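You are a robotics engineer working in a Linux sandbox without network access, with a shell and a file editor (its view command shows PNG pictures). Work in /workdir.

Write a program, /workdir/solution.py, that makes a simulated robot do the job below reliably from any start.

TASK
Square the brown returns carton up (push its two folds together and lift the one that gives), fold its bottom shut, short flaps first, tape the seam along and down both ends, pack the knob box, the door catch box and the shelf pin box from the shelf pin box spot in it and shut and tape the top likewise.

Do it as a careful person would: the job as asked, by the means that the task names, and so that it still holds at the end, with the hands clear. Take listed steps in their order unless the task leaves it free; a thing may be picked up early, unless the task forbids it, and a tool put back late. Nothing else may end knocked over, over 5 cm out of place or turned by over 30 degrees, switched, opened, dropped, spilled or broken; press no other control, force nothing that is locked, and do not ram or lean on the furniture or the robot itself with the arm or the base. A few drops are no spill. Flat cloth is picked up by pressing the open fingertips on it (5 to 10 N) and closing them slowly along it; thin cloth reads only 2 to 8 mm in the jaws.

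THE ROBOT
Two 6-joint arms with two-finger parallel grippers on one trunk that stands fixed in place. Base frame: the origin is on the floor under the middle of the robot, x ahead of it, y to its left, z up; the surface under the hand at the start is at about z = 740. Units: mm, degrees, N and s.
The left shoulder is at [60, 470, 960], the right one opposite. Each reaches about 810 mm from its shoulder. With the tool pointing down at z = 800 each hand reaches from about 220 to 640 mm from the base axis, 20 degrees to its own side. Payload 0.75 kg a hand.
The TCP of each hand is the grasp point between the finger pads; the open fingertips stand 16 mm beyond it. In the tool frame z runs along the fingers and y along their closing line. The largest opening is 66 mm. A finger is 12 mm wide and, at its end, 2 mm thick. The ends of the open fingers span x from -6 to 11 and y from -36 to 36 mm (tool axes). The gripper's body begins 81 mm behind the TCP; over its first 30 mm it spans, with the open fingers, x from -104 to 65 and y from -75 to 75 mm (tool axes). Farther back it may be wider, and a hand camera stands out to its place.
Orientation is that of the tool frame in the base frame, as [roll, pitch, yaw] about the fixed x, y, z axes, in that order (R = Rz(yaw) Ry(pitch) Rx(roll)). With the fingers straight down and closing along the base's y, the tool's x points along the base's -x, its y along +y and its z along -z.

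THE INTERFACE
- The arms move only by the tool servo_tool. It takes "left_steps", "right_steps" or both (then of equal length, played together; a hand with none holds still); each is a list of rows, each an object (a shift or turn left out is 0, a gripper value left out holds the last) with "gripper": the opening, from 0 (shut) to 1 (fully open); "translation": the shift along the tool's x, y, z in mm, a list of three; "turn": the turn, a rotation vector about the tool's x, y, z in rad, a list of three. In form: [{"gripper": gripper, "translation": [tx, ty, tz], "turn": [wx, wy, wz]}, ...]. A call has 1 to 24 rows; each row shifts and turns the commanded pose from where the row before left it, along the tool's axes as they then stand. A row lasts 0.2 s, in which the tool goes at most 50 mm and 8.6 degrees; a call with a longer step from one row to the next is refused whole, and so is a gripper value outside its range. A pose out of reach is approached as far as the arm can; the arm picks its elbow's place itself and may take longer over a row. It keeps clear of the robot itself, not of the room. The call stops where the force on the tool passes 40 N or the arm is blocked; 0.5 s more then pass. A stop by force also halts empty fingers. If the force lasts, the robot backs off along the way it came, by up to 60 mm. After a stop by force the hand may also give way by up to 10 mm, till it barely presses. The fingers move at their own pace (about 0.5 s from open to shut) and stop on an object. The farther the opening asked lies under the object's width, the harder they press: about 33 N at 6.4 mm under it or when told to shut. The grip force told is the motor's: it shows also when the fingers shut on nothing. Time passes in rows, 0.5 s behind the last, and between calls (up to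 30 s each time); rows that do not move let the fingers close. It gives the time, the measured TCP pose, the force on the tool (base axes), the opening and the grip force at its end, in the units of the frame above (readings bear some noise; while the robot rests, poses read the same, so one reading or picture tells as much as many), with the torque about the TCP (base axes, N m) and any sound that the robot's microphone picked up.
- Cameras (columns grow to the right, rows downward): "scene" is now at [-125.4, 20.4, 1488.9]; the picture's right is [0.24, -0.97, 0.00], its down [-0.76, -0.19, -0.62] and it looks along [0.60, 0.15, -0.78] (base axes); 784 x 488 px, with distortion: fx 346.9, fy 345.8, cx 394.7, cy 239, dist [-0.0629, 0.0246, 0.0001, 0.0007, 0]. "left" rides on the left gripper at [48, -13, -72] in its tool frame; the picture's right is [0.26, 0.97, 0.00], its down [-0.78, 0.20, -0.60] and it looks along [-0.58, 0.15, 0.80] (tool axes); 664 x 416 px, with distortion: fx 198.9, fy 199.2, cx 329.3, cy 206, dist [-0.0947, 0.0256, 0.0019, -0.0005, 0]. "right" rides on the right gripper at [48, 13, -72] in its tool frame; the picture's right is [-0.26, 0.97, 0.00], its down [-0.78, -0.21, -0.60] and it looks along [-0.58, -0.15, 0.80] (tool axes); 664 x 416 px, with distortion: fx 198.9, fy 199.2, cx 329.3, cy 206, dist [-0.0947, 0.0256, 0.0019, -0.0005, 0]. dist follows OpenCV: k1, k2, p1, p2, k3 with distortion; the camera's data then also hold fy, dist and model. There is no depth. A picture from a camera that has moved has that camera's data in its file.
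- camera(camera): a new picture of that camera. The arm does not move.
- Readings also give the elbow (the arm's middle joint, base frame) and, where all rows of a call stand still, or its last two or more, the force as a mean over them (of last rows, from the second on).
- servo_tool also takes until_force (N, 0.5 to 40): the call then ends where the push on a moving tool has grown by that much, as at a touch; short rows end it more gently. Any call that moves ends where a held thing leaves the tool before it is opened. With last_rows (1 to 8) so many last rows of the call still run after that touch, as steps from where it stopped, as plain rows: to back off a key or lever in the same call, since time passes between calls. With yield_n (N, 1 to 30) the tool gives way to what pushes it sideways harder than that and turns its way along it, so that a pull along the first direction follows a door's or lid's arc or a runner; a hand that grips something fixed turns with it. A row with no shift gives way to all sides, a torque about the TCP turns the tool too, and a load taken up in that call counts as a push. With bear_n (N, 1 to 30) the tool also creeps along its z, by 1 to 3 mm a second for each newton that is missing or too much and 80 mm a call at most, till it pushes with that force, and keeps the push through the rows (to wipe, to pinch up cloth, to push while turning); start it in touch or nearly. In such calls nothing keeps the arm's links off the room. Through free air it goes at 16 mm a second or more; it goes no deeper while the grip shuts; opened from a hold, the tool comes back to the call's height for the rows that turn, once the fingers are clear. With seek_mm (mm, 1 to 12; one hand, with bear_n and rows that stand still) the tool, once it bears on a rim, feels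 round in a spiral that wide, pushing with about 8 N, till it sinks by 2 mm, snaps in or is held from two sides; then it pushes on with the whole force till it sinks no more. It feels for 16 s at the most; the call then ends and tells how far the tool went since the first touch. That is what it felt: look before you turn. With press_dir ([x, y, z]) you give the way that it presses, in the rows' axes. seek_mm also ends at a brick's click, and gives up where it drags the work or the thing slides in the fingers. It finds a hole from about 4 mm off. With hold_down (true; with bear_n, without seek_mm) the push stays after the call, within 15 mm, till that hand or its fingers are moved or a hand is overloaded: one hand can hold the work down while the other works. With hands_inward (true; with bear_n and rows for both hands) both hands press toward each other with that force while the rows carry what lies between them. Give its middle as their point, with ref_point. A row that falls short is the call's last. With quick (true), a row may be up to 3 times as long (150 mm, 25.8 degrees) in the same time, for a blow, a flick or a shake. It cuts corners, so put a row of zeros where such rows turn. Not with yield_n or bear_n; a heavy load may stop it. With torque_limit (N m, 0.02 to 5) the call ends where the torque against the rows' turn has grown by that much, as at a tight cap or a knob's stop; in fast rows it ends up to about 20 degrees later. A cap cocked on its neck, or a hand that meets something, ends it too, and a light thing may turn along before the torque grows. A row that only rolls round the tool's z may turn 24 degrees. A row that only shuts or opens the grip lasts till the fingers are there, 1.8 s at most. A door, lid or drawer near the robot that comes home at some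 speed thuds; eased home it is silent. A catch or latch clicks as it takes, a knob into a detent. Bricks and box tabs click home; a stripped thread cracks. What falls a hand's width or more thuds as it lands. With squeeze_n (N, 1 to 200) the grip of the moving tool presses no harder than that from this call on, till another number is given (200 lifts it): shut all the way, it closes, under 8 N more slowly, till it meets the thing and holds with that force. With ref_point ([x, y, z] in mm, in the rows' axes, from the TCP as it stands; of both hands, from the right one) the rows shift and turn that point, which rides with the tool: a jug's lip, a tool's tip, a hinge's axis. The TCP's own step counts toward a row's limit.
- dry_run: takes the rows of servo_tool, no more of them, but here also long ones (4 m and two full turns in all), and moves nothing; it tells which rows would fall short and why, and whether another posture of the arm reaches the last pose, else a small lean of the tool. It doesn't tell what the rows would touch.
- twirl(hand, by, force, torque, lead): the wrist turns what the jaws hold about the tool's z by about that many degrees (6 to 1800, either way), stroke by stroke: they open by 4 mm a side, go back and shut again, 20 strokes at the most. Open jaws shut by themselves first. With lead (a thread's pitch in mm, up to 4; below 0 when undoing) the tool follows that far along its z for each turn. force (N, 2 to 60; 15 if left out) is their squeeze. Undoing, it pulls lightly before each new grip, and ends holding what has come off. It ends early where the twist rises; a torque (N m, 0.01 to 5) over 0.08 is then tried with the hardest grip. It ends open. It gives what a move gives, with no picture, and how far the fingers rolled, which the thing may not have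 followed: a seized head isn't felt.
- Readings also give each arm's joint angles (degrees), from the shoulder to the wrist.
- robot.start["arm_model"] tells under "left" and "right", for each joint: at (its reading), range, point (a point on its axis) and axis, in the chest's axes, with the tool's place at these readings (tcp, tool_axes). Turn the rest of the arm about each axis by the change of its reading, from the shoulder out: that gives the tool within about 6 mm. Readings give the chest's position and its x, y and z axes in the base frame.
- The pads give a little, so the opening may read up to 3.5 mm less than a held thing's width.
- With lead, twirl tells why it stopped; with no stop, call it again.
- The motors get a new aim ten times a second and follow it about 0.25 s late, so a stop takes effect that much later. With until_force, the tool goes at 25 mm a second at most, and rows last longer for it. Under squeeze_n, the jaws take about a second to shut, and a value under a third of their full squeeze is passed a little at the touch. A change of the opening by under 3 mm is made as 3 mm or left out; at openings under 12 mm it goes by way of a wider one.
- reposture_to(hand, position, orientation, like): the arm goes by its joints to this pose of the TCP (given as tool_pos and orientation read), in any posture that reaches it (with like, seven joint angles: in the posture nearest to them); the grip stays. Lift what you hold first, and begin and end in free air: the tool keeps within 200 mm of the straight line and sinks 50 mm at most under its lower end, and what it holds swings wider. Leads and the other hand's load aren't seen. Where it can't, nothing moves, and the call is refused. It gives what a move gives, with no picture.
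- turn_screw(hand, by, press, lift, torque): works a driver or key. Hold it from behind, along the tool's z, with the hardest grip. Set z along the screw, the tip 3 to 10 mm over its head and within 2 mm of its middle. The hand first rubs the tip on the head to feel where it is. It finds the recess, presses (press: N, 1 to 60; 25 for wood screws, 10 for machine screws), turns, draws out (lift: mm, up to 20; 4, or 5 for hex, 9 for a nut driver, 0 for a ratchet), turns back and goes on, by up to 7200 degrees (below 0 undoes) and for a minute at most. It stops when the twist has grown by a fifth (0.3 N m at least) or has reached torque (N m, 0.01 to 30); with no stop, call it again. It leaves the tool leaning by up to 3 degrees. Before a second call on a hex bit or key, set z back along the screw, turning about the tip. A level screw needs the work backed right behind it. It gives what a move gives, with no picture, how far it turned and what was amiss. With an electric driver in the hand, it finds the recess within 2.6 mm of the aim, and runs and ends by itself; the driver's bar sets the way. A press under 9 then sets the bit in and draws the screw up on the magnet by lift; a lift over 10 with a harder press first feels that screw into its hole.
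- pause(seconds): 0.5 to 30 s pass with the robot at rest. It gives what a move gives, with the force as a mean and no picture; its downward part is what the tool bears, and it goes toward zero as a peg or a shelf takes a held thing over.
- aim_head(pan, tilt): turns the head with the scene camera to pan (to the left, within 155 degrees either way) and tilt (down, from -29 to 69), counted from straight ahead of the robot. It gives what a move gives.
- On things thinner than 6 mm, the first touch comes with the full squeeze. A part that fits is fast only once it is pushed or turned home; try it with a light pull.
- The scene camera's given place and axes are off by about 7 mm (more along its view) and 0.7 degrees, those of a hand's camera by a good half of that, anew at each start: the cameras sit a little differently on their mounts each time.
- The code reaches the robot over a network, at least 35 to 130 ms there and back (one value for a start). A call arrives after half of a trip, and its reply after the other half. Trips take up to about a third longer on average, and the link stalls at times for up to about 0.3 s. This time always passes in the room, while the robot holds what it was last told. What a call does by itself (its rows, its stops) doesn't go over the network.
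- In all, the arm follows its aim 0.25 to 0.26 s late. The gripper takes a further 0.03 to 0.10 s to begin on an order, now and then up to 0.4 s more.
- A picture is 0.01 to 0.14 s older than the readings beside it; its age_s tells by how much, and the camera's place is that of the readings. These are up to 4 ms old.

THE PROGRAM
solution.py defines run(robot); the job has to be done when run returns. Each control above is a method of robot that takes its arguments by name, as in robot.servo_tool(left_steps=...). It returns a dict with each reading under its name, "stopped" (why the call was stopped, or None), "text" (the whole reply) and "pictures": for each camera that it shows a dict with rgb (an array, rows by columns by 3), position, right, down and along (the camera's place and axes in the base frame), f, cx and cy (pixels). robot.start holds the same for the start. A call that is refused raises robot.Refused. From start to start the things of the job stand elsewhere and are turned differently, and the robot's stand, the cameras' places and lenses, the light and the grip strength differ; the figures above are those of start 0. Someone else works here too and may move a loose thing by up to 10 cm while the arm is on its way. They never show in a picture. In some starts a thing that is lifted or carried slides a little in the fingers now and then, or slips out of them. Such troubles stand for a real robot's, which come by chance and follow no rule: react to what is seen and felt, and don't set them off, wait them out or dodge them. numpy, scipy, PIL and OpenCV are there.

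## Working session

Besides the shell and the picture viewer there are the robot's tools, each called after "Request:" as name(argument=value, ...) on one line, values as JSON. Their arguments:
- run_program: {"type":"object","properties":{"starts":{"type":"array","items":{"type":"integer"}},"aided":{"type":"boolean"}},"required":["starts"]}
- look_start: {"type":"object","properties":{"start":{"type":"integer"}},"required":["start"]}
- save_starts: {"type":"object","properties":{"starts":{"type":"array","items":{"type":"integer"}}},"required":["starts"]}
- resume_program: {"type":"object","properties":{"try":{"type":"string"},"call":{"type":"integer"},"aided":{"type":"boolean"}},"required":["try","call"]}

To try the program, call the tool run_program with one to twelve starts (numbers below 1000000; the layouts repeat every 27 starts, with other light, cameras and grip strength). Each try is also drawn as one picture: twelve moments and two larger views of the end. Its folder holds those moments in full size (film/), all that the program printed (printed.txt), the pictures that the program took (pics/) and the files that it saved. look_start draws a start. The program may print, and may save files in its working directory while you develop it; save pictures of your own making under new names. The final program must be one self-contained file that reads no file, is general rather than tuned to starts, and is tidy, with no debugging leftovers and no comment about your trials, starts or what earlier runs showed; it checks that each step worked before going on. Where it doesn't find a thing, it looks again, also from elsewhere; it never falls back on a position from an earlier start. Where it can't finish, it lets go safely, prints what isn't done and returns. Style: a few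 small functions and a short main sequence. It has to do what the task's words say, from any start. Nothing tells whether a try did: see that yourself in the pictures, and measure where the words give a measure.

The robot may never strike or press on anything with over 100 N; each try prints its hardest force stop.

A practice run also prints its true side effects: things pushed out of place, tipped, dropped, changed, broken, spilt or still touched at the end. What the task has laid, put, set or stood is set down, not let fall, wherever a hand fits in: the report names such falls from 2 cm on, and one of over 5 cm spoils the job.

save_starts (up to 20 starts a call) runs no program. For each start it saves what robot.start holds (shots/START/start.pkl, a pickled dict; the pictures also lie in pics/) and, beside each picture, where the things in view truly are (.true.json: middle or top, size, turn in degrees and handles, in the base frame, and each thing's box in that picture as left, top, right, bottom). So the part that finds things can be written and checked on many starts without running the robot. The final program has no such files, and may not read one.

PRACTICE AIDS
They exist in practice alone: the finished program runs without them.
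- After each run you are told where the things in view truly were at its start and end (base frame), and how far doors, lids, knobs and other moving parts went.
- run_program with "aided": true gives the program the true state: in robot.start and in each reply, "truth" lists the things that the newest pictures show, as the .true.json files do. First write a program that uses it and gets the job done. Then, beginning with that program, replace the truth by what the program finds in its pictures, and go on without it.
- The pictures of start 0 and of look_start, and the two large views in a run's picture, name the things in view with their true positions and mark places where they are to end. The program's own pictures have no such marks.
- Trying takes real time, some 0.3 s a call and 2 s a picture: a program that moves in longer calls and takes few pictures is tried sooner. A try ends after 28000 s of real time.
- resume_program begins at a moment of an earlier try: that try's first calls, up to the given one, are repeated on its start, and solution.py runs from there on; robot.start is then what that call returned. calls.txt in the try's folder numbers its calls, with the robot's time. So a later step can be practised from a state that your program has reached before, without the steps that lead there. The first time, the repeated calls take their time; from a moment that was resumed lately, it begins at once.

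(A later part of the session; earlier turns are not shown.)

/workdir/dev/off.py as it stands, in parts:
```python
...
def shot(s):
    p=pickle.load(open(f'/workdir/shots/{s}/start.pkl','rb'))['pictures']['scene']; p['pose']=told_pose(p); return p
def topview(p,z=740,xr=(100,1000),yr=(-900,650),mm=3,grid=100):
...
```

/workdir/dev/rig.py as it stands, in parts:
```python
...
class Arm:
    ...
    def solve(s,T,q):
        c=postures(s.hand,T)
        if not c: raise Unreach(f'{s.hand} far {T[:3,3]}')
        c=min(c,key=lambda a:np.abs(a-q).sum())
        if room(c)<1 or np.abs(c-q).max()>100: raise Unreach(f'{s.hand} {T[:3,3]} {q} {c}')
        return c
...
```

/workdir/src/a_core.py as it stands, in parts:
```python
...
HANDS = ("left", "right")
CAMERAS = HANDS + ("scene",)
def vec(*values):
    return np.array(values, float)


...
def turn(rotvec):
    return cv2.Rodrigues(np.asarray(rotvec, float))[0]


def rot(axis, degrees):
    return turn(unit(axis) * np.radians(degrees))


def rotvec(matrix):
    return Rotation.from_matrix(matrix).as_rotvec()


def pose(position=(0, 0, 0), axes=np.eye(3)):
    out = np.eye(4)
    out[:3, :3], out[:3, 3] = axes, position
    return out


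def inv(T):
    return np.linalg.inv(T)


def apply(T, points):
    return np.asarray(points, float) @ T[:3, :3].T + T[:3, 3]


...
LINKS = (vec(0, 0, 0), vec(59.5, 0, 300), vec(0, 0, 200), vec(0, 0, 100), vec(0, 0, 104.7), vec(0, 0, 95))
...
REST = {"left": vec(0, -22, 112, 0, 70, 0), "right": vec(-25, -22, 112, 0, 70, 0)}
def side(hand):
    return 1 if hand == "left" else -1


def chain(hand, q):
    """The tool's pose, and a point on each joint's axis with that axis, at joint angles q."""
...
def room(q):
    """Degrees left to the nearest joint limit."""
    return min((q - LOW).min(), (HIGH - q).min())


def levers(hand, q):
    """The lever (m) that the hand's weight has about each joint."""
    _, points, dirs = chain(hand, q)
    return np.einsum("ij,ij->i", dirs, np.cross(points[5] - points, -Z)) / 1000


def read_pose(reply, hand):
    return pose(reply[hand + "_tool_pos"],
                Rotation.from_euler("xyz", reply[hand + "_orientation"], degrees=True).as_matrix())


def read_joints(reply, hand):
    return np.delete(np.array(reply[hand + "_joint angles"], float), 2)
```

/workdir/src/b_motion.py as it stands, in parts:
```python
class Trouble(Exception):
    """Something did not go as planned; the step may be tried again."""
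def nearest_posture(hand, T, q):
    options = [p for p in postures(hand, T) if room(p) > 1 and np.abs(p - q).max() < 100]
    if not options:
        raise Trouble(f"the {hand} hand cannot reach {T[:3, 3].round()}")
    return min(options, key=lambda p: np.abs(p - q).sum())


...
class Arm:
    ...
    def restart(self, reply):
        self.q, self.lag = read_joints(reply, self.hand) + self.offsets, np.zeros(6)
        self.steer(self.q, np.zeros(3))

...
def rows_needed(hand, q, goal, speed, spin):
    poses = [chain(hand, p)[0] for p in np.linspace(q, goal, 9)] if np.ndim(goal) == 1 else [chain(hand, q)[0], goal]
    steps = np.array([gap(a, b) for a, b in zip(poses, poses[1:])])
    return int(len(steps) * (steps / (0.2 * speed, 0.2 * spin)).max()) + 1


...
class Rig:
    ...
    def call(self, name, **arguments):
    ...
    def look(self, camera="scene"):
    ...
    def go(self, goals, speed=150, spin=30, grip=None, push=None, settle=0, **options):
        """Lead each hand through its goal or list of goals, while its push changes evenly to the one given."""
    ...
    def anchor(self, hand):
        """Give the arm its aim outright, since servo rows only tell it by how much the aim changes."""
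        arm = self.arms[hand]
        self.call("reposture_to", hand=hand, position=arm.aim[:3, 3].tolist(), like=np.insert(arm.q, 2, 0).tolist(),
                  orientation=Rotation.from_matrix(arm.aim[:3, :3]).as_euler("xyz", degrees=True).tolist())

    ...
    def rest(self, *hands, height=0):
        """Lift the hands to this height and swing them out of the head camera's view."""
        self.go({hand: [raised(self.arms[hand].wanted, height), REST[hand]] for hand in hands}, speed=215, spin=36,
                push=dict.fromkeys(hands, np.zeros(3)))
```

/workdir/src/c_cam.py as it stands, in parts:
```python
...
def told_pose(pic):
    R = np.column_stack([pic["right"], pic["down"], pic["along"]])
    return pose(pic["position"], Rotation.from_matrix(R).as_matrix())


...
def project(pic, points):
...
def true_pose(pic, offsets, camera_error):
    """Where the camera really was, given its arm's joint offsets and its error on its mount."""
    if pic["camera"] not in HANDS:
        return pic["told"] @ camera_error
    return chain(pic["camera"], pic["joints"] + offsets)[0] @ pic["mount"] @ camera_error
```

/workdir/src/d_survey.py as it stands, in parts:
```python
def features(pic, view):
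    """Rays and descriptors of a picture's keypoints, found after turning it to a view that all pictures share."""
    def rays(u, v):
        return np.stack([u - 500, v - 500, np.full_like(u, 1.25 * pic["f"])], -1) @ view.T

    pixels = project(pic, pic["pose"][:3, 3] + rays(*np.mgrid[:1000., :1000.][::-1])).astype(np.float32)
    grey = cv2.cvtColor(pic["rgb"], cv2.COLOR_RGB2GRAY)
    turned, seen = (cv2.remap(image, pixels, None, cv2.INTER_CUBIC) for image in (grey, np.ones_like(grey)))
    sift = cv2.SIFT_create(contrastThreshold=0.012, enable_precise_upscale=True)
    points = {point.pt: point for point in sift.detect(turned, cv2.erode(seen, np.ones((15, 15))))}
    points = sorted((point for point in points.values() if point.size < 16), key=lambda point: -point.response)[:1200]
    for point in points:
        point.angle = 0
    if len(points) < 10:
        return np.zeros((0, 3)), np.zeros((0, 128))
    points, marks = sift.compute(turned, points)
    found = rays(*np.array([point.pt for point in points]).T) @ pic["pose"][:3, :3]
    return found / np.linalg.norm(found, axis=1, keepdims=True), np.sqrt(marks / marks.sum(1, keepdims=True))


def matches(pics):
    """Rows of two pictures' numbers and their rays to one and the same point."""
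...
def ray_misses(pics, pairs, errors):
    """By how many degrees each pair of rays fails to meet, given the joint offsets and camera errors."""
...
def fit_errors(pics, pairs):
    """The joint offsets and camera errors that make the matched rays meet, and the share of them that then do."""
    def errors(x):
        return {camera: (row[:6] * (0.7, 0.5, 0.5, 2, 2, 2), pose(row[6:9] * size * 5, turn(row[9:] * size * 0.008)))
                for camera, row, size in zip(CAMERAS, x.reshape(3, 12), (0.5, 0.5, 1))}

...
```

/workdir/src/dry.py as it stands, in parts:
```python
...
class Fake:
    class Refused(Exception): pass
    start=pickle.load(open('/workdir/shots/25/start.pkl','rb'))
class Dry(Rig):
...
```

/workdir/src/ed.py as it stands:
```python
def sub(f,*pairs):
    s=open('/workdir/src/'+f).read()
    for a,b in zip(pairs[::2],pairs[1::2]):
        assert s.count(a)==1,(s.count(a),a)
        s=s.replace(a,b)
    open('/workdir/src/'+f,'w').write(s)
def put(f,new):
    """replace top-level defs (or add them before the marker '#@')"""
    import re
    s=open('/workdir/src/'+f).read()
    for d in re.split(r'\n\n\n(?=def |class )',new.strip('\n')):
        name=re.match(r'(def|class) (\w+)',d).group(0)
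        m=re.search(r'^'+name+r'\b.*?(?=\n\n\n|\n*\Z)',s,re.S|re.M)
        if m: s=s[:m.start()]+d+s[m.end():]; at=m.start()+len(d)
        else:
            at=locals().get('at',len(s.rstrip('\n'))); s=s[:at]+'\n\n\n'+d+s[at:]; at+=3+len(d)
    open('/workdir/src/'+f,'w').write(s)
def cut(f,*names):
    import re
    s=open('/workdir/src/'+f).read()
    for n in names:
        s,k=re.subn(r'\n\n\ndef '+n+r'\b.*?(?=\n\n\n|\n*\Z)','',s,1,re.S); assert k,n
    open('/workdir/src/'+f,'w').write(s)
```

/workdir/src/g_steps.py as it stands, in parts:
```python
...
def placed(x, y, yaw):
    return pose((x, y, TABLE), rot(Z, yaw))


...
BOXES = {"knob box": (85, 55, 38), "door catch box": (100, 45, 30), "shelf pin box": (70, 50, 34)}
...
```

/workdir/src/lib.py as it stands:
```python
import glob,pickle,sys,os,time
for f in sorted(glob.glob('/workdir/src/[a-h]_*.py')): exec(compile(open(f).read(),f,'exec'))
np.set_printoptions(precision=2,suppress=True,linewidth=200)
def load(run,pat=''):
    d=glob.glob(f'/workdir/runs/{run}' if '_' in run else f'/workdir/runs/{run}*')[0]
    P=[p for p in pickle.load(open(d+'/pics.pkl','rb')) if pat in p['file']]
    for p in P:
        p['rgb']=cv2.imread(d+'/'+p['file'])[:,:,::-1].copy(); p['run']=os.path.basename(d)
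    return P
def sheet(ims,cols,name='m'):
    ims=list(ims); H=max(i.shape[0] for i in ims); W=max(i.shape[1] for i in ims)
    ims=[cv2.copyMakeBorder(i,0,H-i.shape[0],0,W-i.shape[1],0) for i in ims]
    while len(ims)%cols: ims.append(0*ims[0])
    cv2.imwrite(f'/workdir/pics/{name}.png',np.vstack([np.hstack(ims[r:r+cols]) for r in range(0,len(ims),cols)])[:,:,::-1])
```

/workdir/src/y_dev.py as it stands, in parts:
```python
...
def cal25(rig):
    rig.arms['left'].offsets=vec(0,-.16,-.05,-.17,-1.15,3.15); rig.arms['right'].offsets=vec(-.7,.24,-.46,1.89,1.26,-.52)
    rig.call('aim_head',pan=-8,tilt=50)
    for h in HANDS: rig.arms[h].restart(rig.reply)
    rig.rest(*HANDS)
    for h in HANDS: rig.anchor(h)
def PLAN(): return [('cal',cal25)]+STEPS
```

View /workdir/pics/m.png

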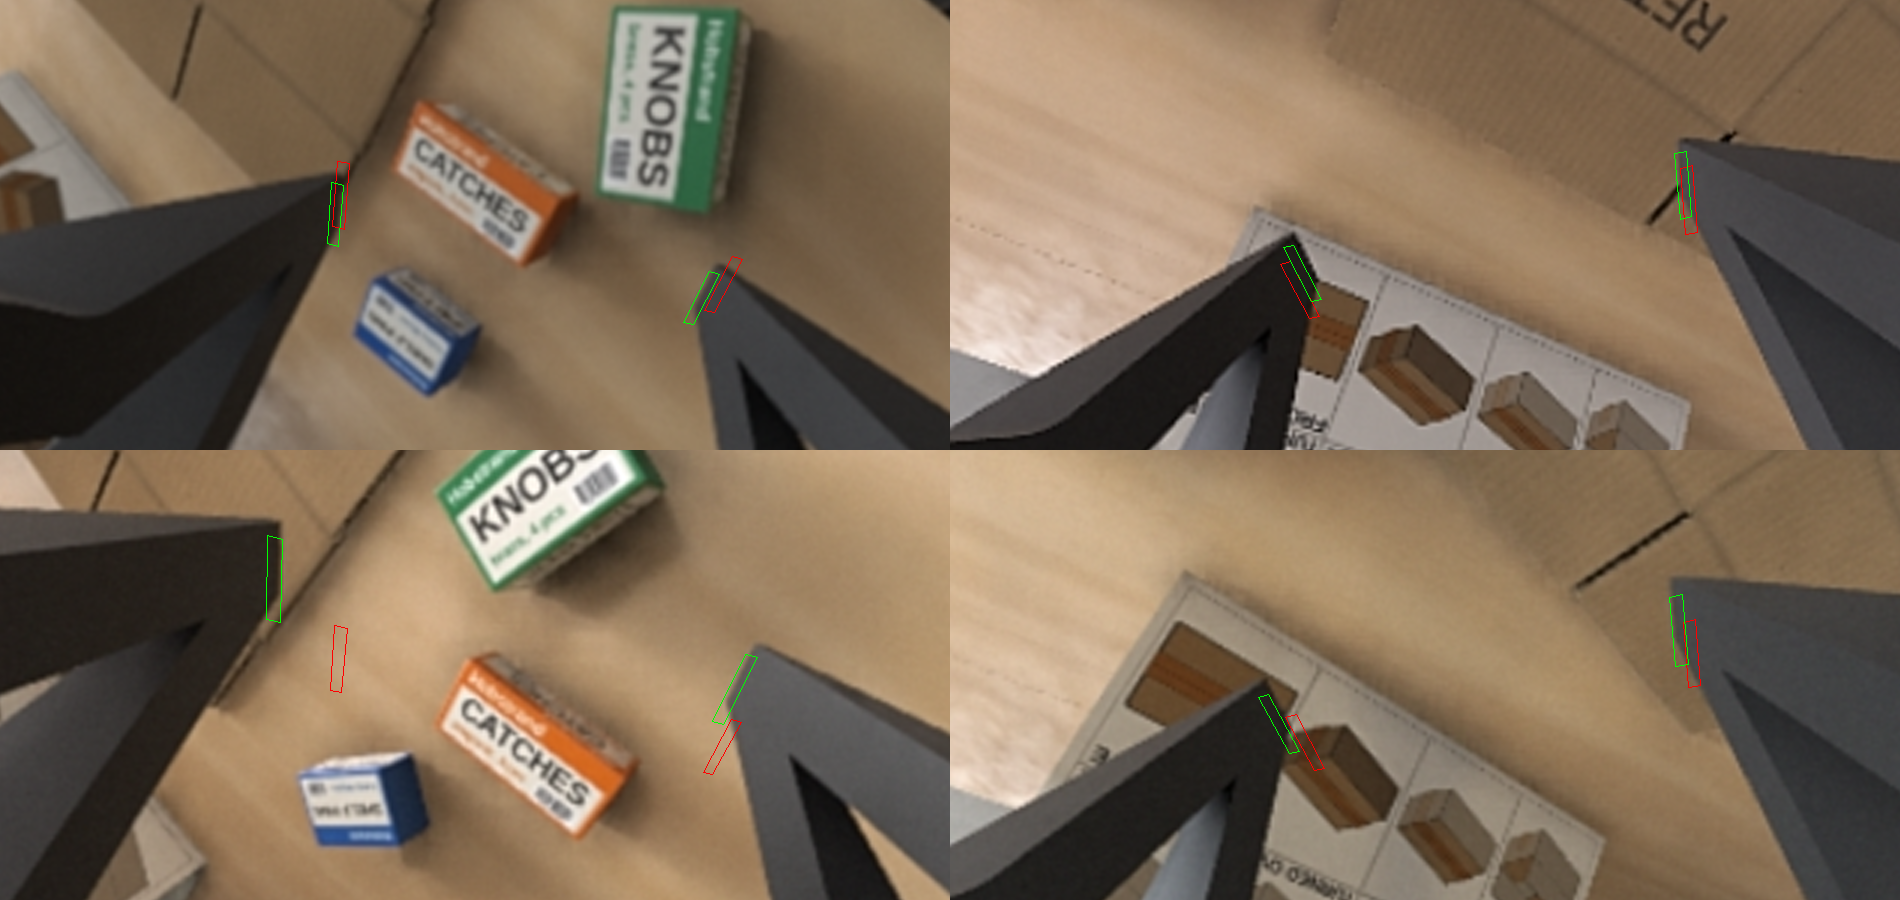

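```bash
cd /workdir/src; cat >> lib.py <<'E'
def _e(o,t,r): return vec(*o),pose(t,turn(np.radians(r)))
E25={'left':_e((.64,.08,-.1,-.17,-1.19,3.15),(2.7,-2.8,-5.2),(-.3,-.03,-.09)),'right':_e((-1.16,-.12,0,1.54,1.51,-.4),(.6,2.2,-2.3),(-.46,-.17,-.13)),'scene':_e([0]*6,(.8,-.6,7.7),(-.73,.39,-.36))}
def fix25(P):
    for p in P: p['pose']=true_pose(p,*E25[p['camera']])
    return P
def draw(p,segs,k=3,pad=25,col=(0,255,0),more=()):
    im=cv2.resize(p['rgb'],None,fx=k,fy=k,interpolation=cv2.INTER_CUBIC); al=[]
    for S,c in ((segs,col),)+tuple(more):
        for a,b in S:
            uv=(project(p,np.linspace(a,b,8))+.5)*k-.5; al.append(uv); cv2.polylines(im,[(uv*8).astype(np.int32)],False,c,1,cv2.LINE_AA,3)
    al=np.vstack(al); x0,y0=np.maximum(al.min(0)-pad*k,0).astype(int); x1,y1=(al.max(0)+pad*k).astype(int)
    return im[y0:y1,x0:x1]
def wire(T,size):
    C=np.array([(x,y,z) for x in(-.5,.5) for y in(-.5,.5) for z in(0,1)]); W=apply(T,C*size)
    return [(W[i],W[j]) for i in range(8) for j in range(i) if abs(C[i]-C[j]).sum()==1]
E
cat > /tmp/c3.py <<'E'
from lib import *
ims=[]
for p in fix25(load('047','p251')+load('047','p248')):
    S=[s for n in BOXES if n in p['truth'] for t in [p['truth'][n]] for s in wire(placed(*t['centre'][:2],t['yaw']),t['size'])]
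    print(p['truth']['knob box'],p['hands']['left'][:3,3])
    ims.append(draw(p,S,3 if p['camera']=='left' else 6,10))
sheet(ims,2)
E
./py /tmp/c3.py; grep -h -E "set_box|pick_box|kno" ../runs/039*/dev.txt | head -14 | cut -c1-130
```

```text
{'name': 'knob box', 'centre': [369.0, 362.0, 759.0], 'size': [85.0, 55.0, 38.0], 'yaw': 90.0, 'tilt': 0, 'foot_top_z': [740.0, 778.0]} [366.46 362.62 820.4 ]
{'name': 'knob box', 'centre': [369.0, 362.0, 759.0], 'size': [85.0, 55.0, 38.0], 'yaw': 90.0, 'tilt': 0, 'foot_top_z': [740.0, 778.0]} [ 369.39  469.8  1074.57]
   T 5 ins[365,-105,828]-90/ red[420,-550,769]10/0 kno[308,162,759]34/0 doo[406,102,755]98/0 she[520,120,757]-81/0
   T 22 ins[365,-105,828]-90/ red[420,-550,769]10/0 kno[369,351,759]91/0 doo[406,102,755]98/0 she[520,120,757]-81/0
   T 37 ins[365,-105,828]-90/ red[420,-550,769]10/0 kno[369,351,759]91/0 doo[454,346,755]90/0 she[520,120,757]-81/0
   T 45 ins[365,-105,828]-90/ red[420,-550,769]10/0 kno[369,351,759]91/0 doo[454,346,755]90/0 she[457,166,757]-81/0
   T 59 ins[365,-105,828]-90/ red[420,-550,769]10/0 kno[369,351,759]91/0 doo[454,346,755]90/0 she[538,346,757]-90/0
   T 67 ins[356,99,828]-90/ red[420,-550,769]10/0 kno[369,351,759]91/0 doo[454,346,755]90/0 she[538,346,757]-90/0
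   T 74 ins[358,99,828]-90/ red[420,-550,769]10/0 kno[369,351,759]91/0 doo[454,346,755]90/0 she[538,346,757]-90/0 th11 bb=0 fb=0 l
   T 97 ins[355,2,828]-90/ red[420,-550,769]10/0 kno[371,351,759]92/0 doo[454,346,755]90/0 she[538,346,757]-90/0 lb=0 lt=0
   T 108 ins[379,85,921]-60/ red[420,-550,769]10/0 kno[371,351,759]92/0 doo[454,346,755]90/0 she[538,346,757]-90/0 bb=-0 fb=0 lb=0
   T 116 ins[409,74,921]-38/ red[420,-550,769]10/0 kno[371,351,759]92/0 doo[454,346,755]90/0 she[538,346,757]-90/0 bb=-0 lb=0
```

View /workdir/pics/m.png

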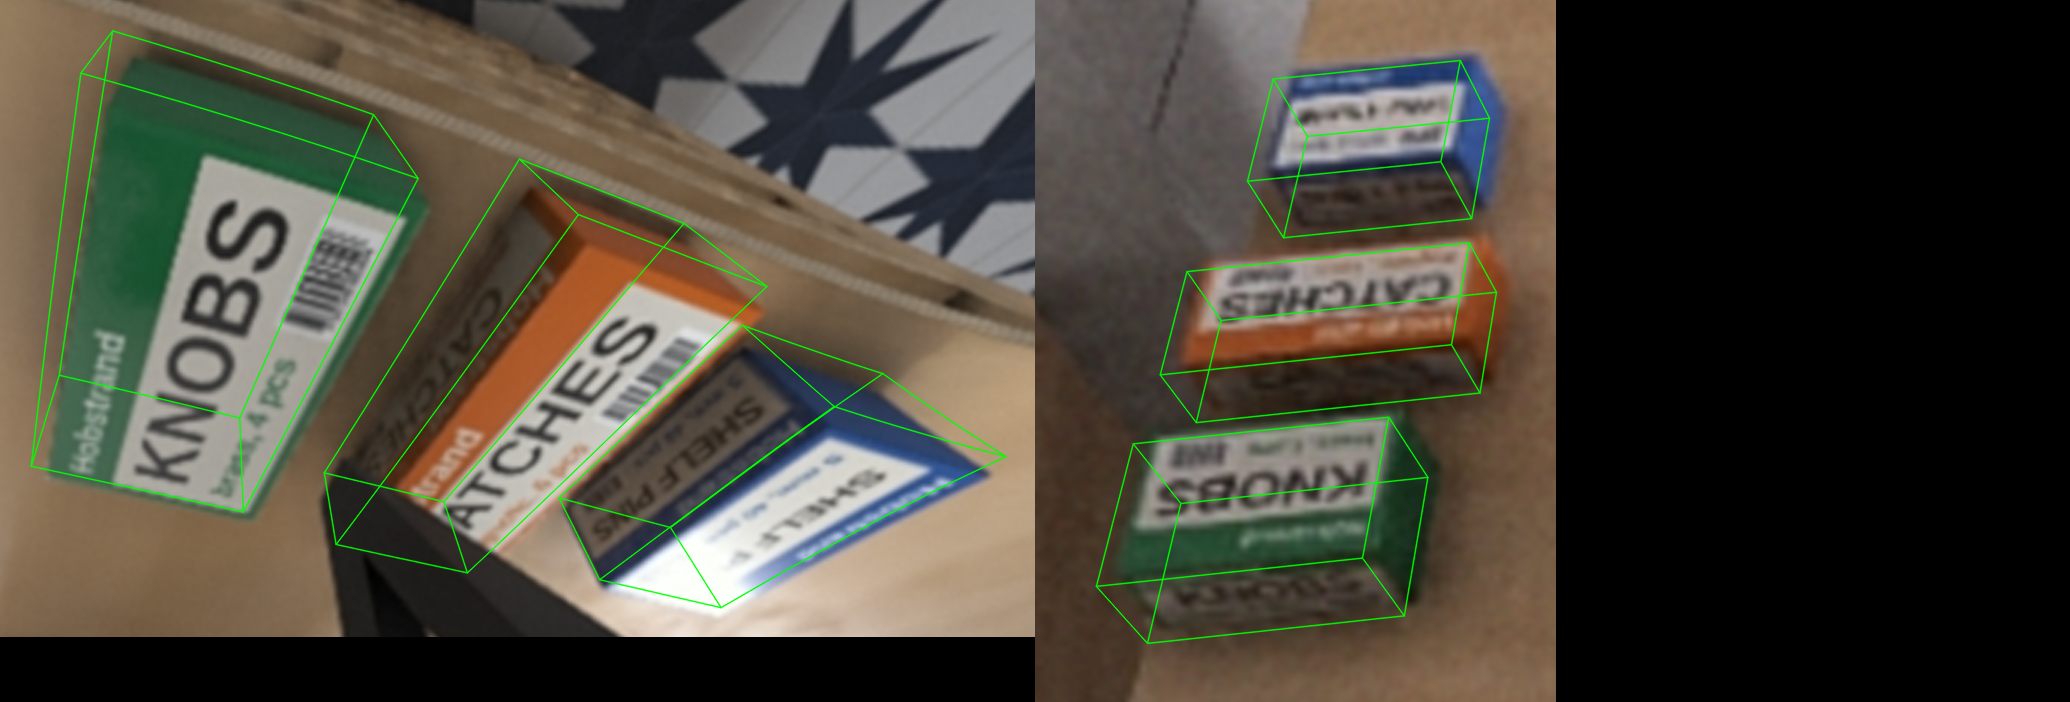

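```bash
cd /workdir/src; cat > /tmp/c4.py <<'E'
from lib import *
P=load('006_start25'); mounts={}
for p in P:
    p['told']=p['pose']=told_pose(p); h=p['camera']
    if h in HANDS:
        p['mount']=mounts.setdefault(h,inv(read_pose(p['reply'],h))@p['pose']); p['joints']=nearest_posture(h,p['told']@inv(p['mount']),p['joints'][h])
fix25(P); P={p['file'][:4]:p for p in P}
S=wire(placed(308,162,34),(85,55,38))+wire(placed(406,102,98),(100,45,30))+wire(placed(520,120,-81),(70,50,34))
G=placed(420,-550,10)@pose((1,2.5,0)); c=[apply(G,(33+54*np.cos(a),8+54*np.sin(a),53)) for a in np.linspace(0,6.283,25)]
SG=list(zip(c,c[1:]))+wire(G@pose((-93.5,-17,16)),(120,22,26)); SC=wire(placed(410,-190,90),(410,272,8))
q=fix25(load('040','scene')[:1])[0]
ims=[draw(P['p004'],S+SG+SC,2.5,8),draw(q,S+SG+SC,2.5,8),draw(P['p020'],S+SC,2,8),draw(P['p064'],SG+SC,2,8)]
sheet([i[:520] for i in ims],2); r=P['p020']['reply']; print({k:v for k,v in r.items() if 'chest' in k})
E
./py /tmp/c4.py
```

```text
{'chest position': [0.1, -0.0, 959.9], 'chest axes': [[1.0, 0.0, 0.0], [0.0, 1.0, 0.0], [0.0, 0.0, 1.0]]}
```

View /workdir/pics/m.png

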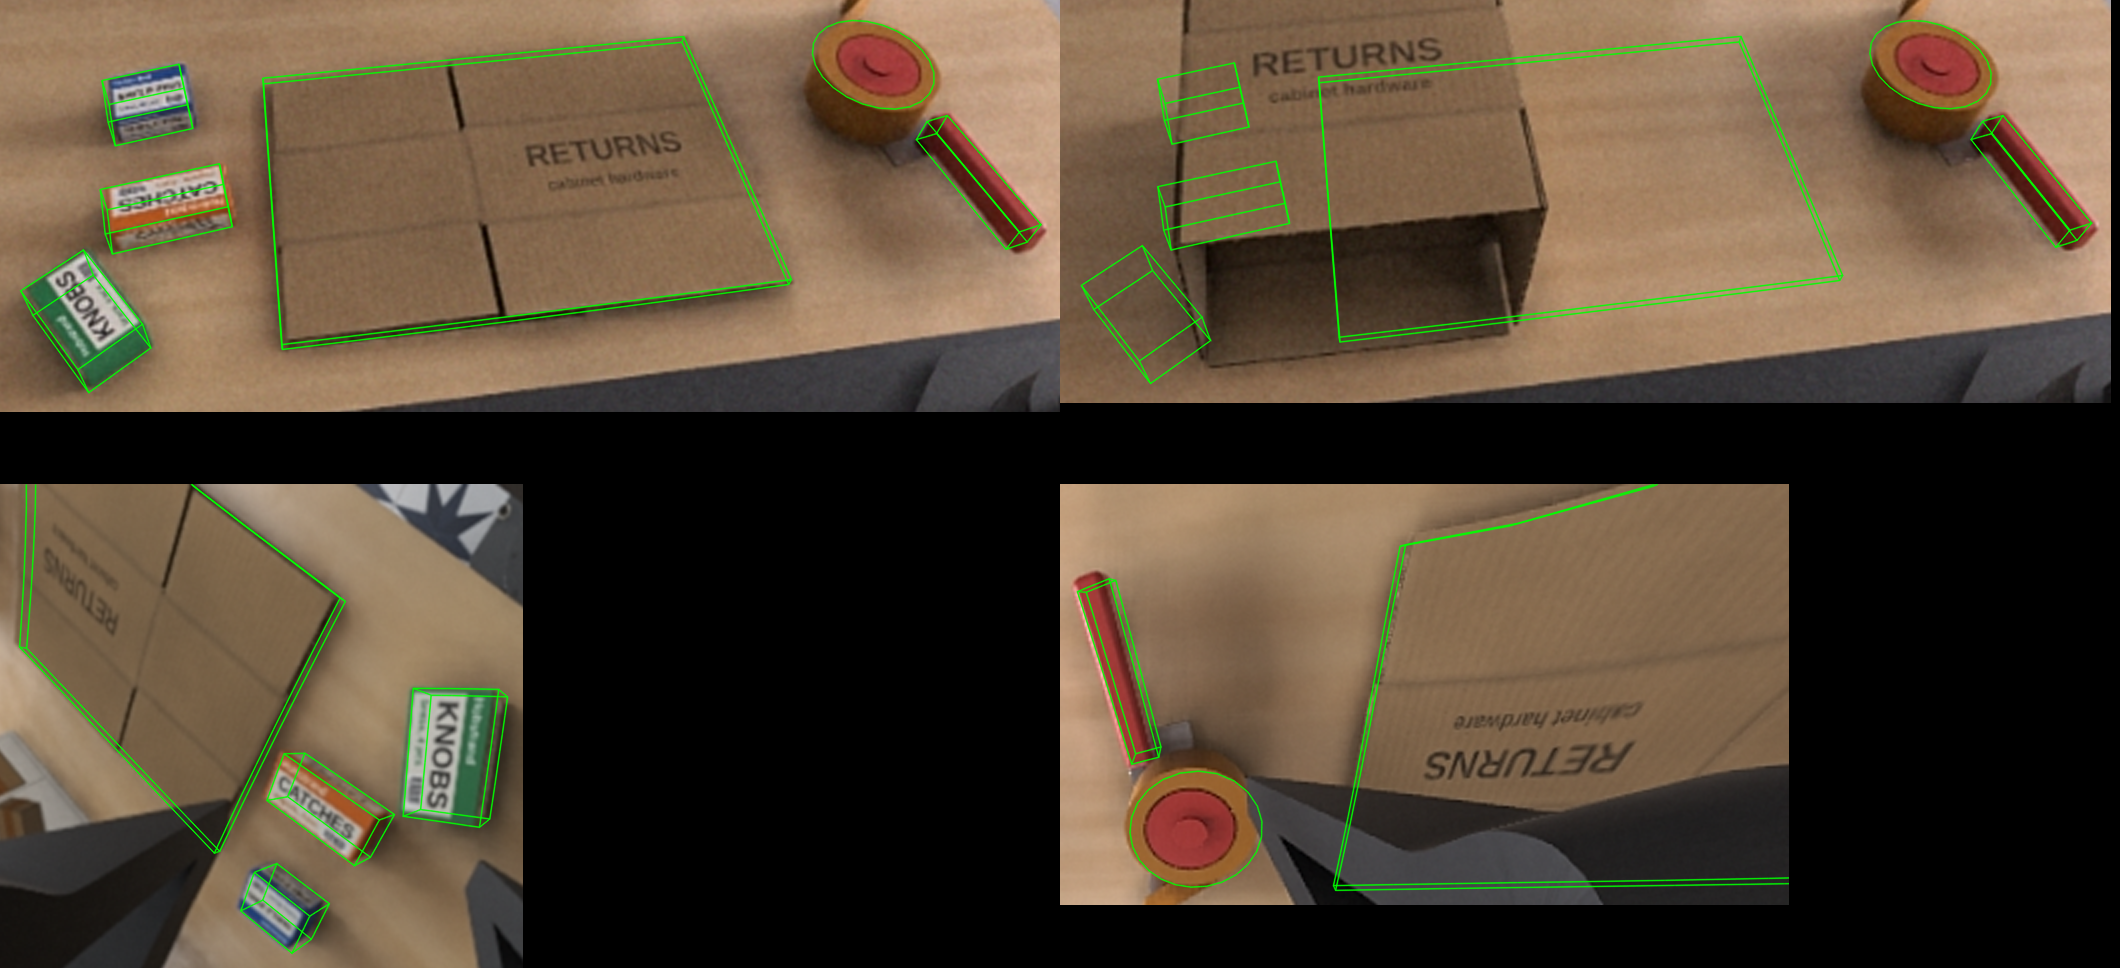

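```bash
cd /workdir/src; cat > /tmp/c5.py <<'E'
from lib import *
import itertools
BODY=np.array([(2,0,16),(0,75,-81),(0,-75,-81),(-104,21,-96),(-104,-21,-96),(65,0,-72),(0,0,-200)],float)
st=pickle.load(open('/workdir/shots/25/start.pkl','rb')); M={h:inv(read_pose(st,h))@told_pose(st['pictures'][h]) for h in HANDS}
rg=np.random.default_rng(1)
PT=np.r_[rg.uniform((700,-400,770),(760,0,990),(14,3)),rg.uniform((300,-300,745),(560,250,775),(8,3)),rg.uniform((1500,-1800,0),(2400,900,1000),(10,3))]
def ok(q):
    B=apply(chain('left',q)[0],BODY); return room(q)>20 and B[:,0].max()<570 and B[:,0].min()>170 and B[:,1].min()>90 and B[:,1].max()<640 and B[:,2].min()>880 and q[4]>20
def vis(h,q):
    L=apply(inv(chain(h,q)[0]@M[h]),PT); u,v=L[:,0]/L[:,2],L[:,1]/L[:,2]
    return (L[:,2]>0)&(abs(u)<1.6)&(abs(v)<1)&((v<-.25)|(abs(u)<.35))
C=[]
while len(C)<500:
    q=5*np.round(rg.uniform((-20,-50,50,-100,20,-130),(70,40,140,100,105,130))/5)
    if ok(q) and min(vis(h,q).sum() for h in HANDS)>=11: C.append(q)
sig=np.r_[.7,.5,.5,2,2,2,6,6,6,.005,.005,.005]
def info(h,q):
    n=CAMERAS.index(h); N=36+3*len(PT)
    def f(x,P): 
        T=(chain(h,q+x[:6])[0]@M[h] if n<2 else told_pose(st['pictures']['scene']))@pose(x[6:9],turn(x[9:])); L=apply(inv(T),P); return L/np.linalg.norm(L,axis=1,keepdims=True)/.002
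    f0=f(0*sig,PT); J=np.zeros((len(PT),3,N))
    for k in range(12): J[:,:,12*n+k]=(f(np.eye(12)[k]*sig*1e-3,PT)-f0)*1e3
    for k in range(3): J[np.arange(len(PT)),:,36+3*np.arange(len(PT))+k]=(f(0*sig,PT+np.eye(3)[k]*.01)-f0)*100
    J=J[vis(h,q) if n<2 else slice(None)].reshape(-1,N); return J.T@J
I=[info('left',q)+info('right',q) for q in C]; I0=info('scene',0)+np.diag(np.r_[np.ones(36),np.full(3*len(PT),1e-6)])
W=[]
for n,q in ((0,(12,17,128,23,32,-101)),(0,(63,32,72,-18,44,27)),(0,(40,43,55,42,71,-82)),(1,(6,34,100,-57,-60,86)),(1,(89,27,104,51,-58,-97)),(1,(-17,20,125,-2,34,153)),(1,(40,40,80,30,60,0))):
    J=np.zeros((3,36)); J[:,12*n:12*n+6]=np.array([(chain(HANDS[n],q+np.eye(6)[k]*sig[k]*.01)[0]-chain(HANDS[n],q)[0])[:3,3]*100 for k in range(6)]).T; W.append(J)
W=np.pad(np.vstack(W),((0,0),(0,3*len(PT))))
cost=lambda A:np.sqrt(np.sum(W.T*np.linalg.solve(A,W.T))/7)
S=list(range(8))
for it in range(24):
    A=I0+sum(I[s] for k,s in enumerate(S) if k!=it%8); c=[cost(A+i) if j not in S[:it%8]+S[it%8+1:] else 99 for j,i in enumerate(I)]; S[it%8]=int(np.argmin(c))
    if it%8==0: print(min(c))
Q=[C[s] for s in S]; D=lambda a,b:rows_needed('left',a,b,215,36)+100*(not all(ok(x) for x in np.linspace(a,b,6)))
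d=np.array([[D(a,b) for b in Q+[REST['left']]] for a in Q])
best=min(itertools.permutations(range(8)),key=lambda p:d[p[0],8]+d[p[-1],8]+sum(d[a,b] for a,b in zip(p,p[1:])))
print([tuple(int(v) for v in Q[i]) for i in best],[d[a,b] for a,b in zip(best,best[1:]+(8,))])
for i in best: print(chain('left',Q[i])[0][:3,3].round(),end='')
lo=[]
for s in range(27):
    r=pickle.load(open(f'/workdir/shots/{s}/start.pkl','rb')); B=np.array([[apply(chain(h,q)[0],BODY) for q in np.linspace(read_joints(r,h),REST[h],9)] for h in HANDS])
    lo.append((B[...,2].min(),-B[...,0].max(),np.linalg.norm(B[0][:,:,None]-B[1][:,None],axis=-1).min(),min(read_joints(r,h)[4] for h in HANDS)))
print(np.min(lo,0))
E
./py /tmp/c5.py
```

```text
0.8607581530020448
0.5012301771375854
0.47623935708979337
[(65, 25, 125, -90, 95, 45), (60, -10, 135, -55, 25, 0), (30, 15, 75, -10, 70, -45), (5, -30, 140, 65, 35, -105), (40, 0, 125, 90, 25, -10), (-20, -45, 125, 70, 75, 50), (-15, 15, 70, 80, 105, 115), (60, 0, 55, -30, 75, 115)] [np.int64(12), np.int64(8), np.int64(9), np.int64(16), np.int64(12), np.int64(12), np.int64(17), np.int64(15)]
[376. 262. 962.][306. 182. 950.][ 512.  247. 1050.][ 370.  339. 1046.][353. 114. 984.][ 298.  364. 1210.][ 481.  386. 1223.][ 365.  134. 1325.][ 958.49 -557.76  105.71   78.6 ]
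```

```bash
cd /workdir/src; cat >> d_survey.py <<'E'


def survey(rig):
    """Measure the joints' offsets and the cameras' mounting errors from pictures of the room."""
    rig.call("aim_head", pan=-8, tilt=50)
    rig.rest(*HANDS)
    pics = [rig.look()]
    for q in SURVEY_POSTURES:
        rig.go(dict.fromkeys(HANDS, vec(*q)), speed=215, spin=36, settle=2)
        pics += [rig.look(hand) for hand in HANDS]
    errors, share = fit_errors(pics, matches(pics))
    if share < 0.3:
        raise Trouble("the pictures of the room do not agree")
    for camera, (offsets, rig.camera_errors[camera]) in errors.items():
        if camera in HANDS:
            rig.arms[camera].offsets = offsets
    for hand in HANDS:
        rig.swing(hand, REST[hand])


SURVEY_POSTURES = ((65, 25, 125, -90, 95, 45), (60, -10, 135, -55, 25, 0), (30, 15, 75, -10, 70, -45),
                   (5, -30, 140, 65, 35, -105), (40, 0, 125, 90, 25, -10), (-20, -45, 125, 70, 75, 50),
                   (-15, 15, 70, 80, 105, 115), (60, 0, 55, -30, 75, 115))[::-1]
E
./py - <<'E'
from ed import *
sub('d_survey.py','pose(row[6:9] * size * 5, turn(row[9:] * size * 0.008)))\n                for camera, row, size in zip(CAMERAS, x.reshape(3, 12), (0.5, 0.5, 1))}','pose(6 * row[6:9], turn(slack * row[9:])))\n                for camera, row, slack in zip(CAMERAS, x.reshape(3, 12), (0.004, 0.004, 0.01))}',
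'''((65, 25, 125, -90, 95, 45), (60, -10, 135, -55, 25, 0), (30, 15, 75, -10, 70, -45),
                   (5, -30, 140, 65, 35, -105), (40, 0, 125, 90, 25, -10), (-20, -45, 125, 70, 75, 50),
                   (-15, 15, 70, 80, 105, 115), (60, 0, 55, -30, 75, 115))[::-1]''','''((60, 0, 55, -30, 75, 115), (-15, 15, 70, 80, 105, 115), (-20, -45, 125, 70, 75, 50),
                   (40, 0, 125, 90, 25, -10), (5, -30, 140, 65, 35, -105), (30, 15, 75, -10, 70, -45),
                   (60, -10, 135, -55, 25, 0), (65, 25, 125, -90, 95, 45))''',
'''    errors, share = fit''','''    rig.rest(*HANDS)
    errors, share = fit''','''    for camera, (offsets, rig.camera_errors[camera]) in errors.items():
        if camera in HANDS:
            rig.arms[camera].offsets = offsets
    for hand in HANDS:
        rig.swing(hand, REST[hand])
''','''    rig.camera_errors = {camera: errors[camera][1] for camera in CAMERAS}
    for hand in HANDS:
        rig.arms[hand].offsets = errors[hand][0]
        rig.anchor(hand)
''')
sub('b_motion.py','''        """Give the arm its aim outright, since servo rows only tell it by how much the aim changes."""
        arm = self.arms[hand]
''','''        """Aim the arm at where it is, outright, since servo rows only tell it by how much the aim changes."""
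        arm = self.arms[hand]
        arm.restart(self.reply)
''')
E
cat > /tmp/c6.py <<'E'
from lib import *
P=load('006_start25'); mounts={}
for p in P:
    p['told']=p['pose']=told_pose(p); h=p['camera']
    if h in HANDS:
        p['mount']=mounts.setdefault(h,inv(read_pose(p['reply'],h))@p['pose']); p['joints']=nearest_posture(h,p['told']@inv(p['mount']),p['joints'][h])
fix25(P); P={p['file'][:4]:p for p in P}
def rect(p,T,a,b,k):
    v,u=np.mgrid[b:-b:-1/k,-a:a:1/k]; im=cv2.remap(p['rgb'],project(p,apply(T,np.stack([u,v,0*u],-1))).astype(np.float32),None,cv2.INTER_CUBIC)
    for x in range(0,2*a,10):
        for y in range(0,2*b,10): cv2.circle(im,(x*k,y*k),2 if (x-a)%50==0==(y-b)%50 else 0,(255,0,255),-1)
    return im
top=np.hstack([rect(P['p020'],T@pose((0,0,h)),60,40,4) for T,h in ((placed(308,162,34),38),(placed(406,102,98),30),(placed(520,120,-81),34))])
g=np.hstack([rect(P[n],placed(420,-550,10)@pose((1,2.5,z)),180,80,2) for n,z in (('p064',53),('p008',53))])
sheet([top,g],1)
E
./py /tmp/c6.py
```

```text
(no output)
```

View /workdir/pics/m.png

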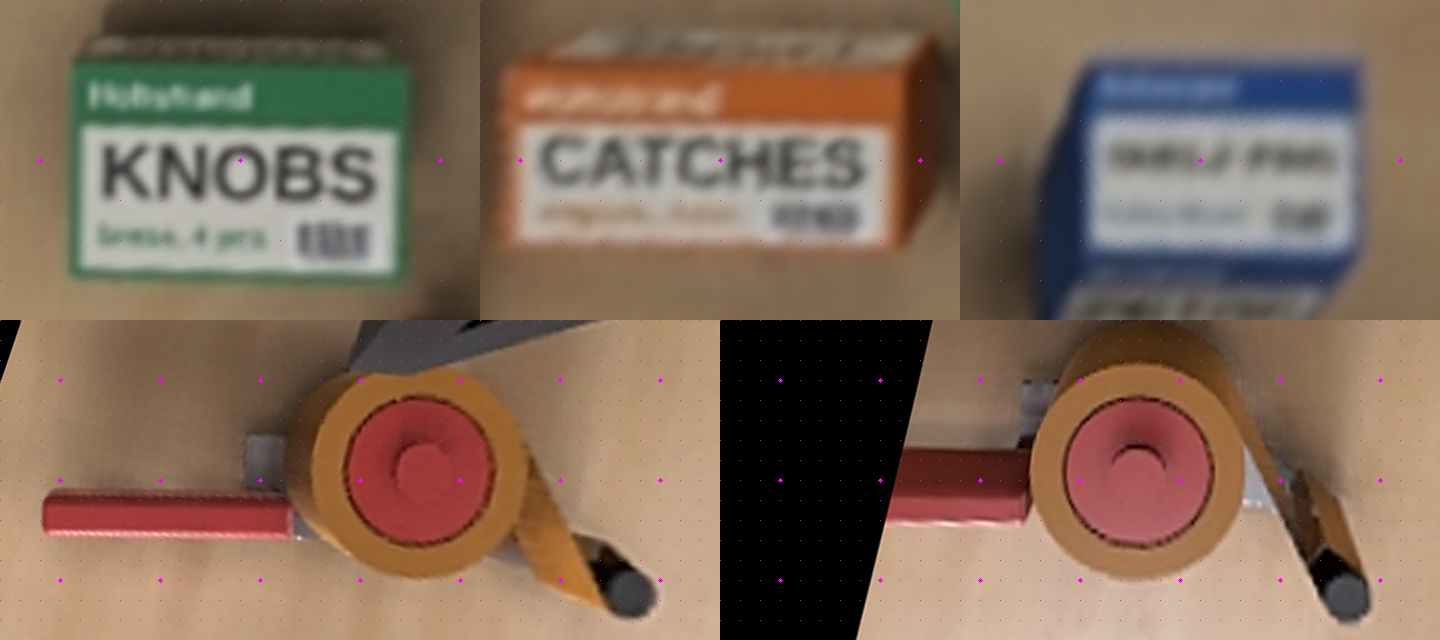

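```bash
cd /workdir/src; cat >> lib.py <<'E'
def load6(run):
    P=load(run); mounts={}
    for p in P:
        p['told']=p['pose']=told_pose(p); h=p['camera']
        if h in HANDS:
            p['mount']=mounts.setdefault(h,inv(read_pose(p['reply'],h))@p['pose']); p['joints']=nearest_posture(h,p['told']@inv(p['mount']),p['joints'][h])
    return P
E
cat > /tmp/c7.py <<'E'
from lib import *
run=sys.argv[1]; P=load6(run); pics=[p for p in P if p['camera']=='scene'][:1]+[p for p in P if p['camera']!='scene']
f=f'/tmp/M_{run}.pkl'
if not os.path.exists(f):
    M=matches(pics); E,sh=fit_errors(pics,M[::4]); pickle.dump((M[abs(ray_misses(pics,M,E))<.3],E),open(f,'wb'))
M,E=pickle.load(open(f,'rb')); M=M[::len(M)//15000+1]
def chain2(h,q,e):
    roll=-side(h)*Z; p,R=vec(60,470*side(h),960)+e[:3],turn(np.radians([e[3],e[4],0]))
    L=np.array(LINKS); L[0,0]+=e[5]; L[1,2]+=e[6]; L[2,2]+=e[7]; L[2,0]+=e[8]; L[1,1]+=e[9]
    for a,ax,l in zip(q+e[10:16]*levers(h,q),(roll,Y,Y,roll,Y,roll),L): R=R@rot(ax,a); p=p+R@l
    return pose(p,R)
def cams(x):
    x=dict(zip(CAMERAS,x.reshape(3,-1))); o=[]
    for p in pics:
        h=p['camera']; r=x[h]; o.append((chain2(h,p['joints']+r[:6],r[12:])@p['mount'] if h in HANDS else p['told'])@pose(r[6:9],turn(np.radians(r[9:12]))))
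    return np.array(o)
def rays(C):
    A,B=C[M[:,0].astype(int)],C[M[:,1].astype(int)]; return A[:,:3,3],np.einsum("nij,nj->ni",A[:,:3,:3],M[:,2:5]),B[:,:3,3],np.einsum("nij,nj->ni",B[:,:3,:3],M[:,5:])
def miss(C):
    p,a,q,b=rays(C); u,v=np.cross(q-p,a),np.cross(q-p,b); return np.degrees((u*b).sum(1)/np.sqrt((u*u+v*v).sum(1)))
x0=np.array([np.r_[E[c][0],E[c][1][:3,3],np.degrees(rotvec(E[c][1][:3,:3])),np.zeros(16)] for c in CAMERAS]).ravel()
for name,ex in (('plain',[0]*16),('base',[3]*3+[0]*13),('flex',[0]*10+[0,3,3,5,5,0]),('all',[3]*3+[.3]*2+[2]*5+[0,3,3,5,5,0])):
    h=np.r_[.7,.5,.5,2,2,2,6,6,6,.25,.25,.25,ex]; sig=np.r_[h,h,np.zeros(6),6,6,6,.5,.5,.5,np.zeros(16)]; k=sig>0
    def full(u): x=0*sig; x[k]=u*sig[k]; return x
    def res(u): m=miss(cams(full(u)))/.1; return np.r_[m/np.sqrt(1+m*m),u]
    s=least_squares(res,x0[k]/sig[k],method='lm',max_nfev=12,ftol=1e-5); x=full(s.x); C=cams(x)
    p,a,q,b=rays(C); n=np.cross(a,b); W=p+a*((np.cross(q-p,b)*n).sum(1)/(n*n).sum(1))[:,None]; g=(np.linalg.norm(n,axis=1)>.25)&(abs(W[:,2]-740)<6)
    print(run,name,'cost %.0f med %.4f'%(2*s.cost,np.median(abs(miss(C)))),'table',g.sum(),np.median(W[g,2]).round(1))
    for r in x.reshape(3,-1)[:2]: print('   ',r[:6],r[12:][np.array(ex)>0].round(1))
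E
./py /tmp/c7.py 006_start25 > /tmp/o1 & ./py /tmp/c7.py 006_start3 >/tmp/o2; wait; cat /tmp/o1 /tmp/o2; ./py -c "
import pickle; m=pickle.load(open('/workdir/shots/25/start.pkl','rb'))['arm_model']; print(str(m['left'])[:900])"
```

```text
006_start25 plain cost 2693 med 0.0397 table 103 741.0
    [ 0.62  0.12 -0.11 -0.17 -1.18  3.15] []
    [-1.17 -0.08 -0.02  1.53  1.5  -0.4 ] []
006_start25 base cost 2626 med 0.0387 table 91 741.2
    [ 0.5  -0.09 -0.07 -0.17 -1.16  3.16] [-1.8  1.  -1.4]
    [-0.94 -0.03 -0.01  1.52  1.48 -0.39] [ 0.7 -0.7  2.3]
006_start25 flex cost 2638 med 0.0389 table 88 741.6
    [ 0.65 -0.12  0.03 -0.18 -1.14  3.17] [ 0.2 -0.1  0.7 -0.3]
    [-1.11 -0.29  0.11  1.53  1.54 -0.39] [ 0.3 -0.3 -0.8 -0.6]
006_start25 all cost 2553 med 0.0372 table 78 743.0
    [ 0.53 -0.38  0.29 -0.17 -1.1   3.18] [-1.4  1.1 -0.8  0.1 -0.1  0.9 -0.3 -0.5 -0.   0.3  0.2 -0.7 -0.1 -0.5]
    [-0.85  0.13 -0.31  1.55  1.47 -0.37] [ 0.7 -0.6  1.7  0.2 -0.2 -1.1  0.2  0.5  0.8 -0.5 -0.1  0.5 -0.2 -0.5]
006_start3 plain cost 2929 med 0.0473 table 131 740.4
    [-1.04  0.06  0.75  0.29  3.46 -1.92] []
    [ 0.22  0.26 -0.08  2.65 -0.78 -2.21] []
006_start3 base cost 2913 med 0.0467 table 125 740.8
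    [-0.72 -0.03  0.77  0.29  3.46 -1.92] [ 2.5  1.5 -1.3]
    [-0.04  0.26 -0.08  2.64 -0.79 -2.21] [-2.6 -0.4  0.1]
006_start3 flex cost 2879 med 0.0457 table 120 738.8
    [-1.03  0.19  0.63  0.28  3.56 -1.9 ] [-0.1 -0.  -0.9 -1.8]
    [ 0.24  0.19  0.09  2.65 -0.75 -2.22] [-0.  -0.7 -0.5  0.4]
006_start3 all cost 2822 med 0.0447 table 115 739.3
    [-0.71  0.28  0.36  0.27  3.59 -1.9 ] [ 2.7  0.8 -1.8  0.1 -0.  -3.2  0.2  0.9 -1.  -0.2 -0.3  0.2 -1.1 -2.2]
    [-0.04  0.15  0.18  2.64 -0.76 -2.23] [-2.5  0.5  0.8  0.  -0.1  0.6 -1.2 -1.1  0.4  0.3 -0.  -0.7 -0.4  0.5]
{'at': [60.56, 17.46, 0.0, 67.47, -0.01, 95.86, 60.48], 'range': [[-175.0, 175.0], [-104.0, 70.0], [0.0, 0.0], [2.0, 178.0], [-175.0, 175.0], [-105.0, 126.0], [-175.0, 175.0]], 'point': [[60.0, 470.0, -48.0], [60.0, 470.0, 0.0], [60.0, 470.0, 0.0], [132.2, 342.1, 268.3], [230.1, 168.6, 286.0], [279.0, 81.9, 294.8], [278.3, 83.2, 190.1]], 'axis': [[0.0, 0.0, -1.0], [0.8709, 0.4915, 0.0], [0.0, 0.0, 0.0], [0.8709, 0.4915, 0.0], [-0.4895, 0.8675, -0.0883], [0.8709, 0.4915, 0.0001], [0.0068, -0.0122, 0.9999]], 'slides': [False, False, False, False, False, False, False], 'tcp': [277.7, 84.3, 95.1], 'tool_axes': [[-1.0, 0.0007, 0.006], [0.0008, 0.9999, 0.0122], [-0.006, 0.0122, -0.9999]]}
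```

```bash
cd /workdir/src; cat >> lib.py <<'E'
import json
def shot(s):
    p=dict(pickle.load(open(f'/workdir/shots/{s}/start.pkl','rb'))['pictures']['scene'],camera='scene',file=str(s)); p['told']=p['pose']=told_pose(p)
    f=glob.glob(f'/workdir/shots/{s}/pics/*scene*.true.json'); t=json.load(open(f[0])) if f else []
    p['truth']={x['name'].replace('brown returns ','').replace('carton ',''):x for x in (t if isinstance(t,list) else t['things'])}; return p
E
cat > /tmp/c8.py <<'E'
from lib import *
ims=[]
for s in range(27):
    p=shot(s); v,u=np.mgrid[900:150:-5,520:-780:-5]
    im=cv2.remap(p['rgb'],project(p,np.stack([v,u,0*u+750],-1)).astype(np.float32),None,cv2.INTER_LINEAR); cv2.putText(im,str(s),(2,12),0,.45,(255,255,0)); ims.append(im)
    for x,y in ((700,-400),(700,0)): cv2.circle(im,((520-y)//5,(900-x)//5),1,(0,255,255),-1)
    print(s,len(p['truth']),end='; ')
sheet(ims,6)
E
./py /tmp/c8.py
```

```text
0 14; 1 14; 2 12; 3 14; 4 13; 5 12; 6 14; 7 12; 8 13; 9 12; 10 13; 11 14; 12 14; 13 12; 14 13; 15 13; 16 12; 17 14; 18 13; 19 14; 20 14; 21 12; 22 13; 23 12; 24 12; 25 14; 26 13; 
```

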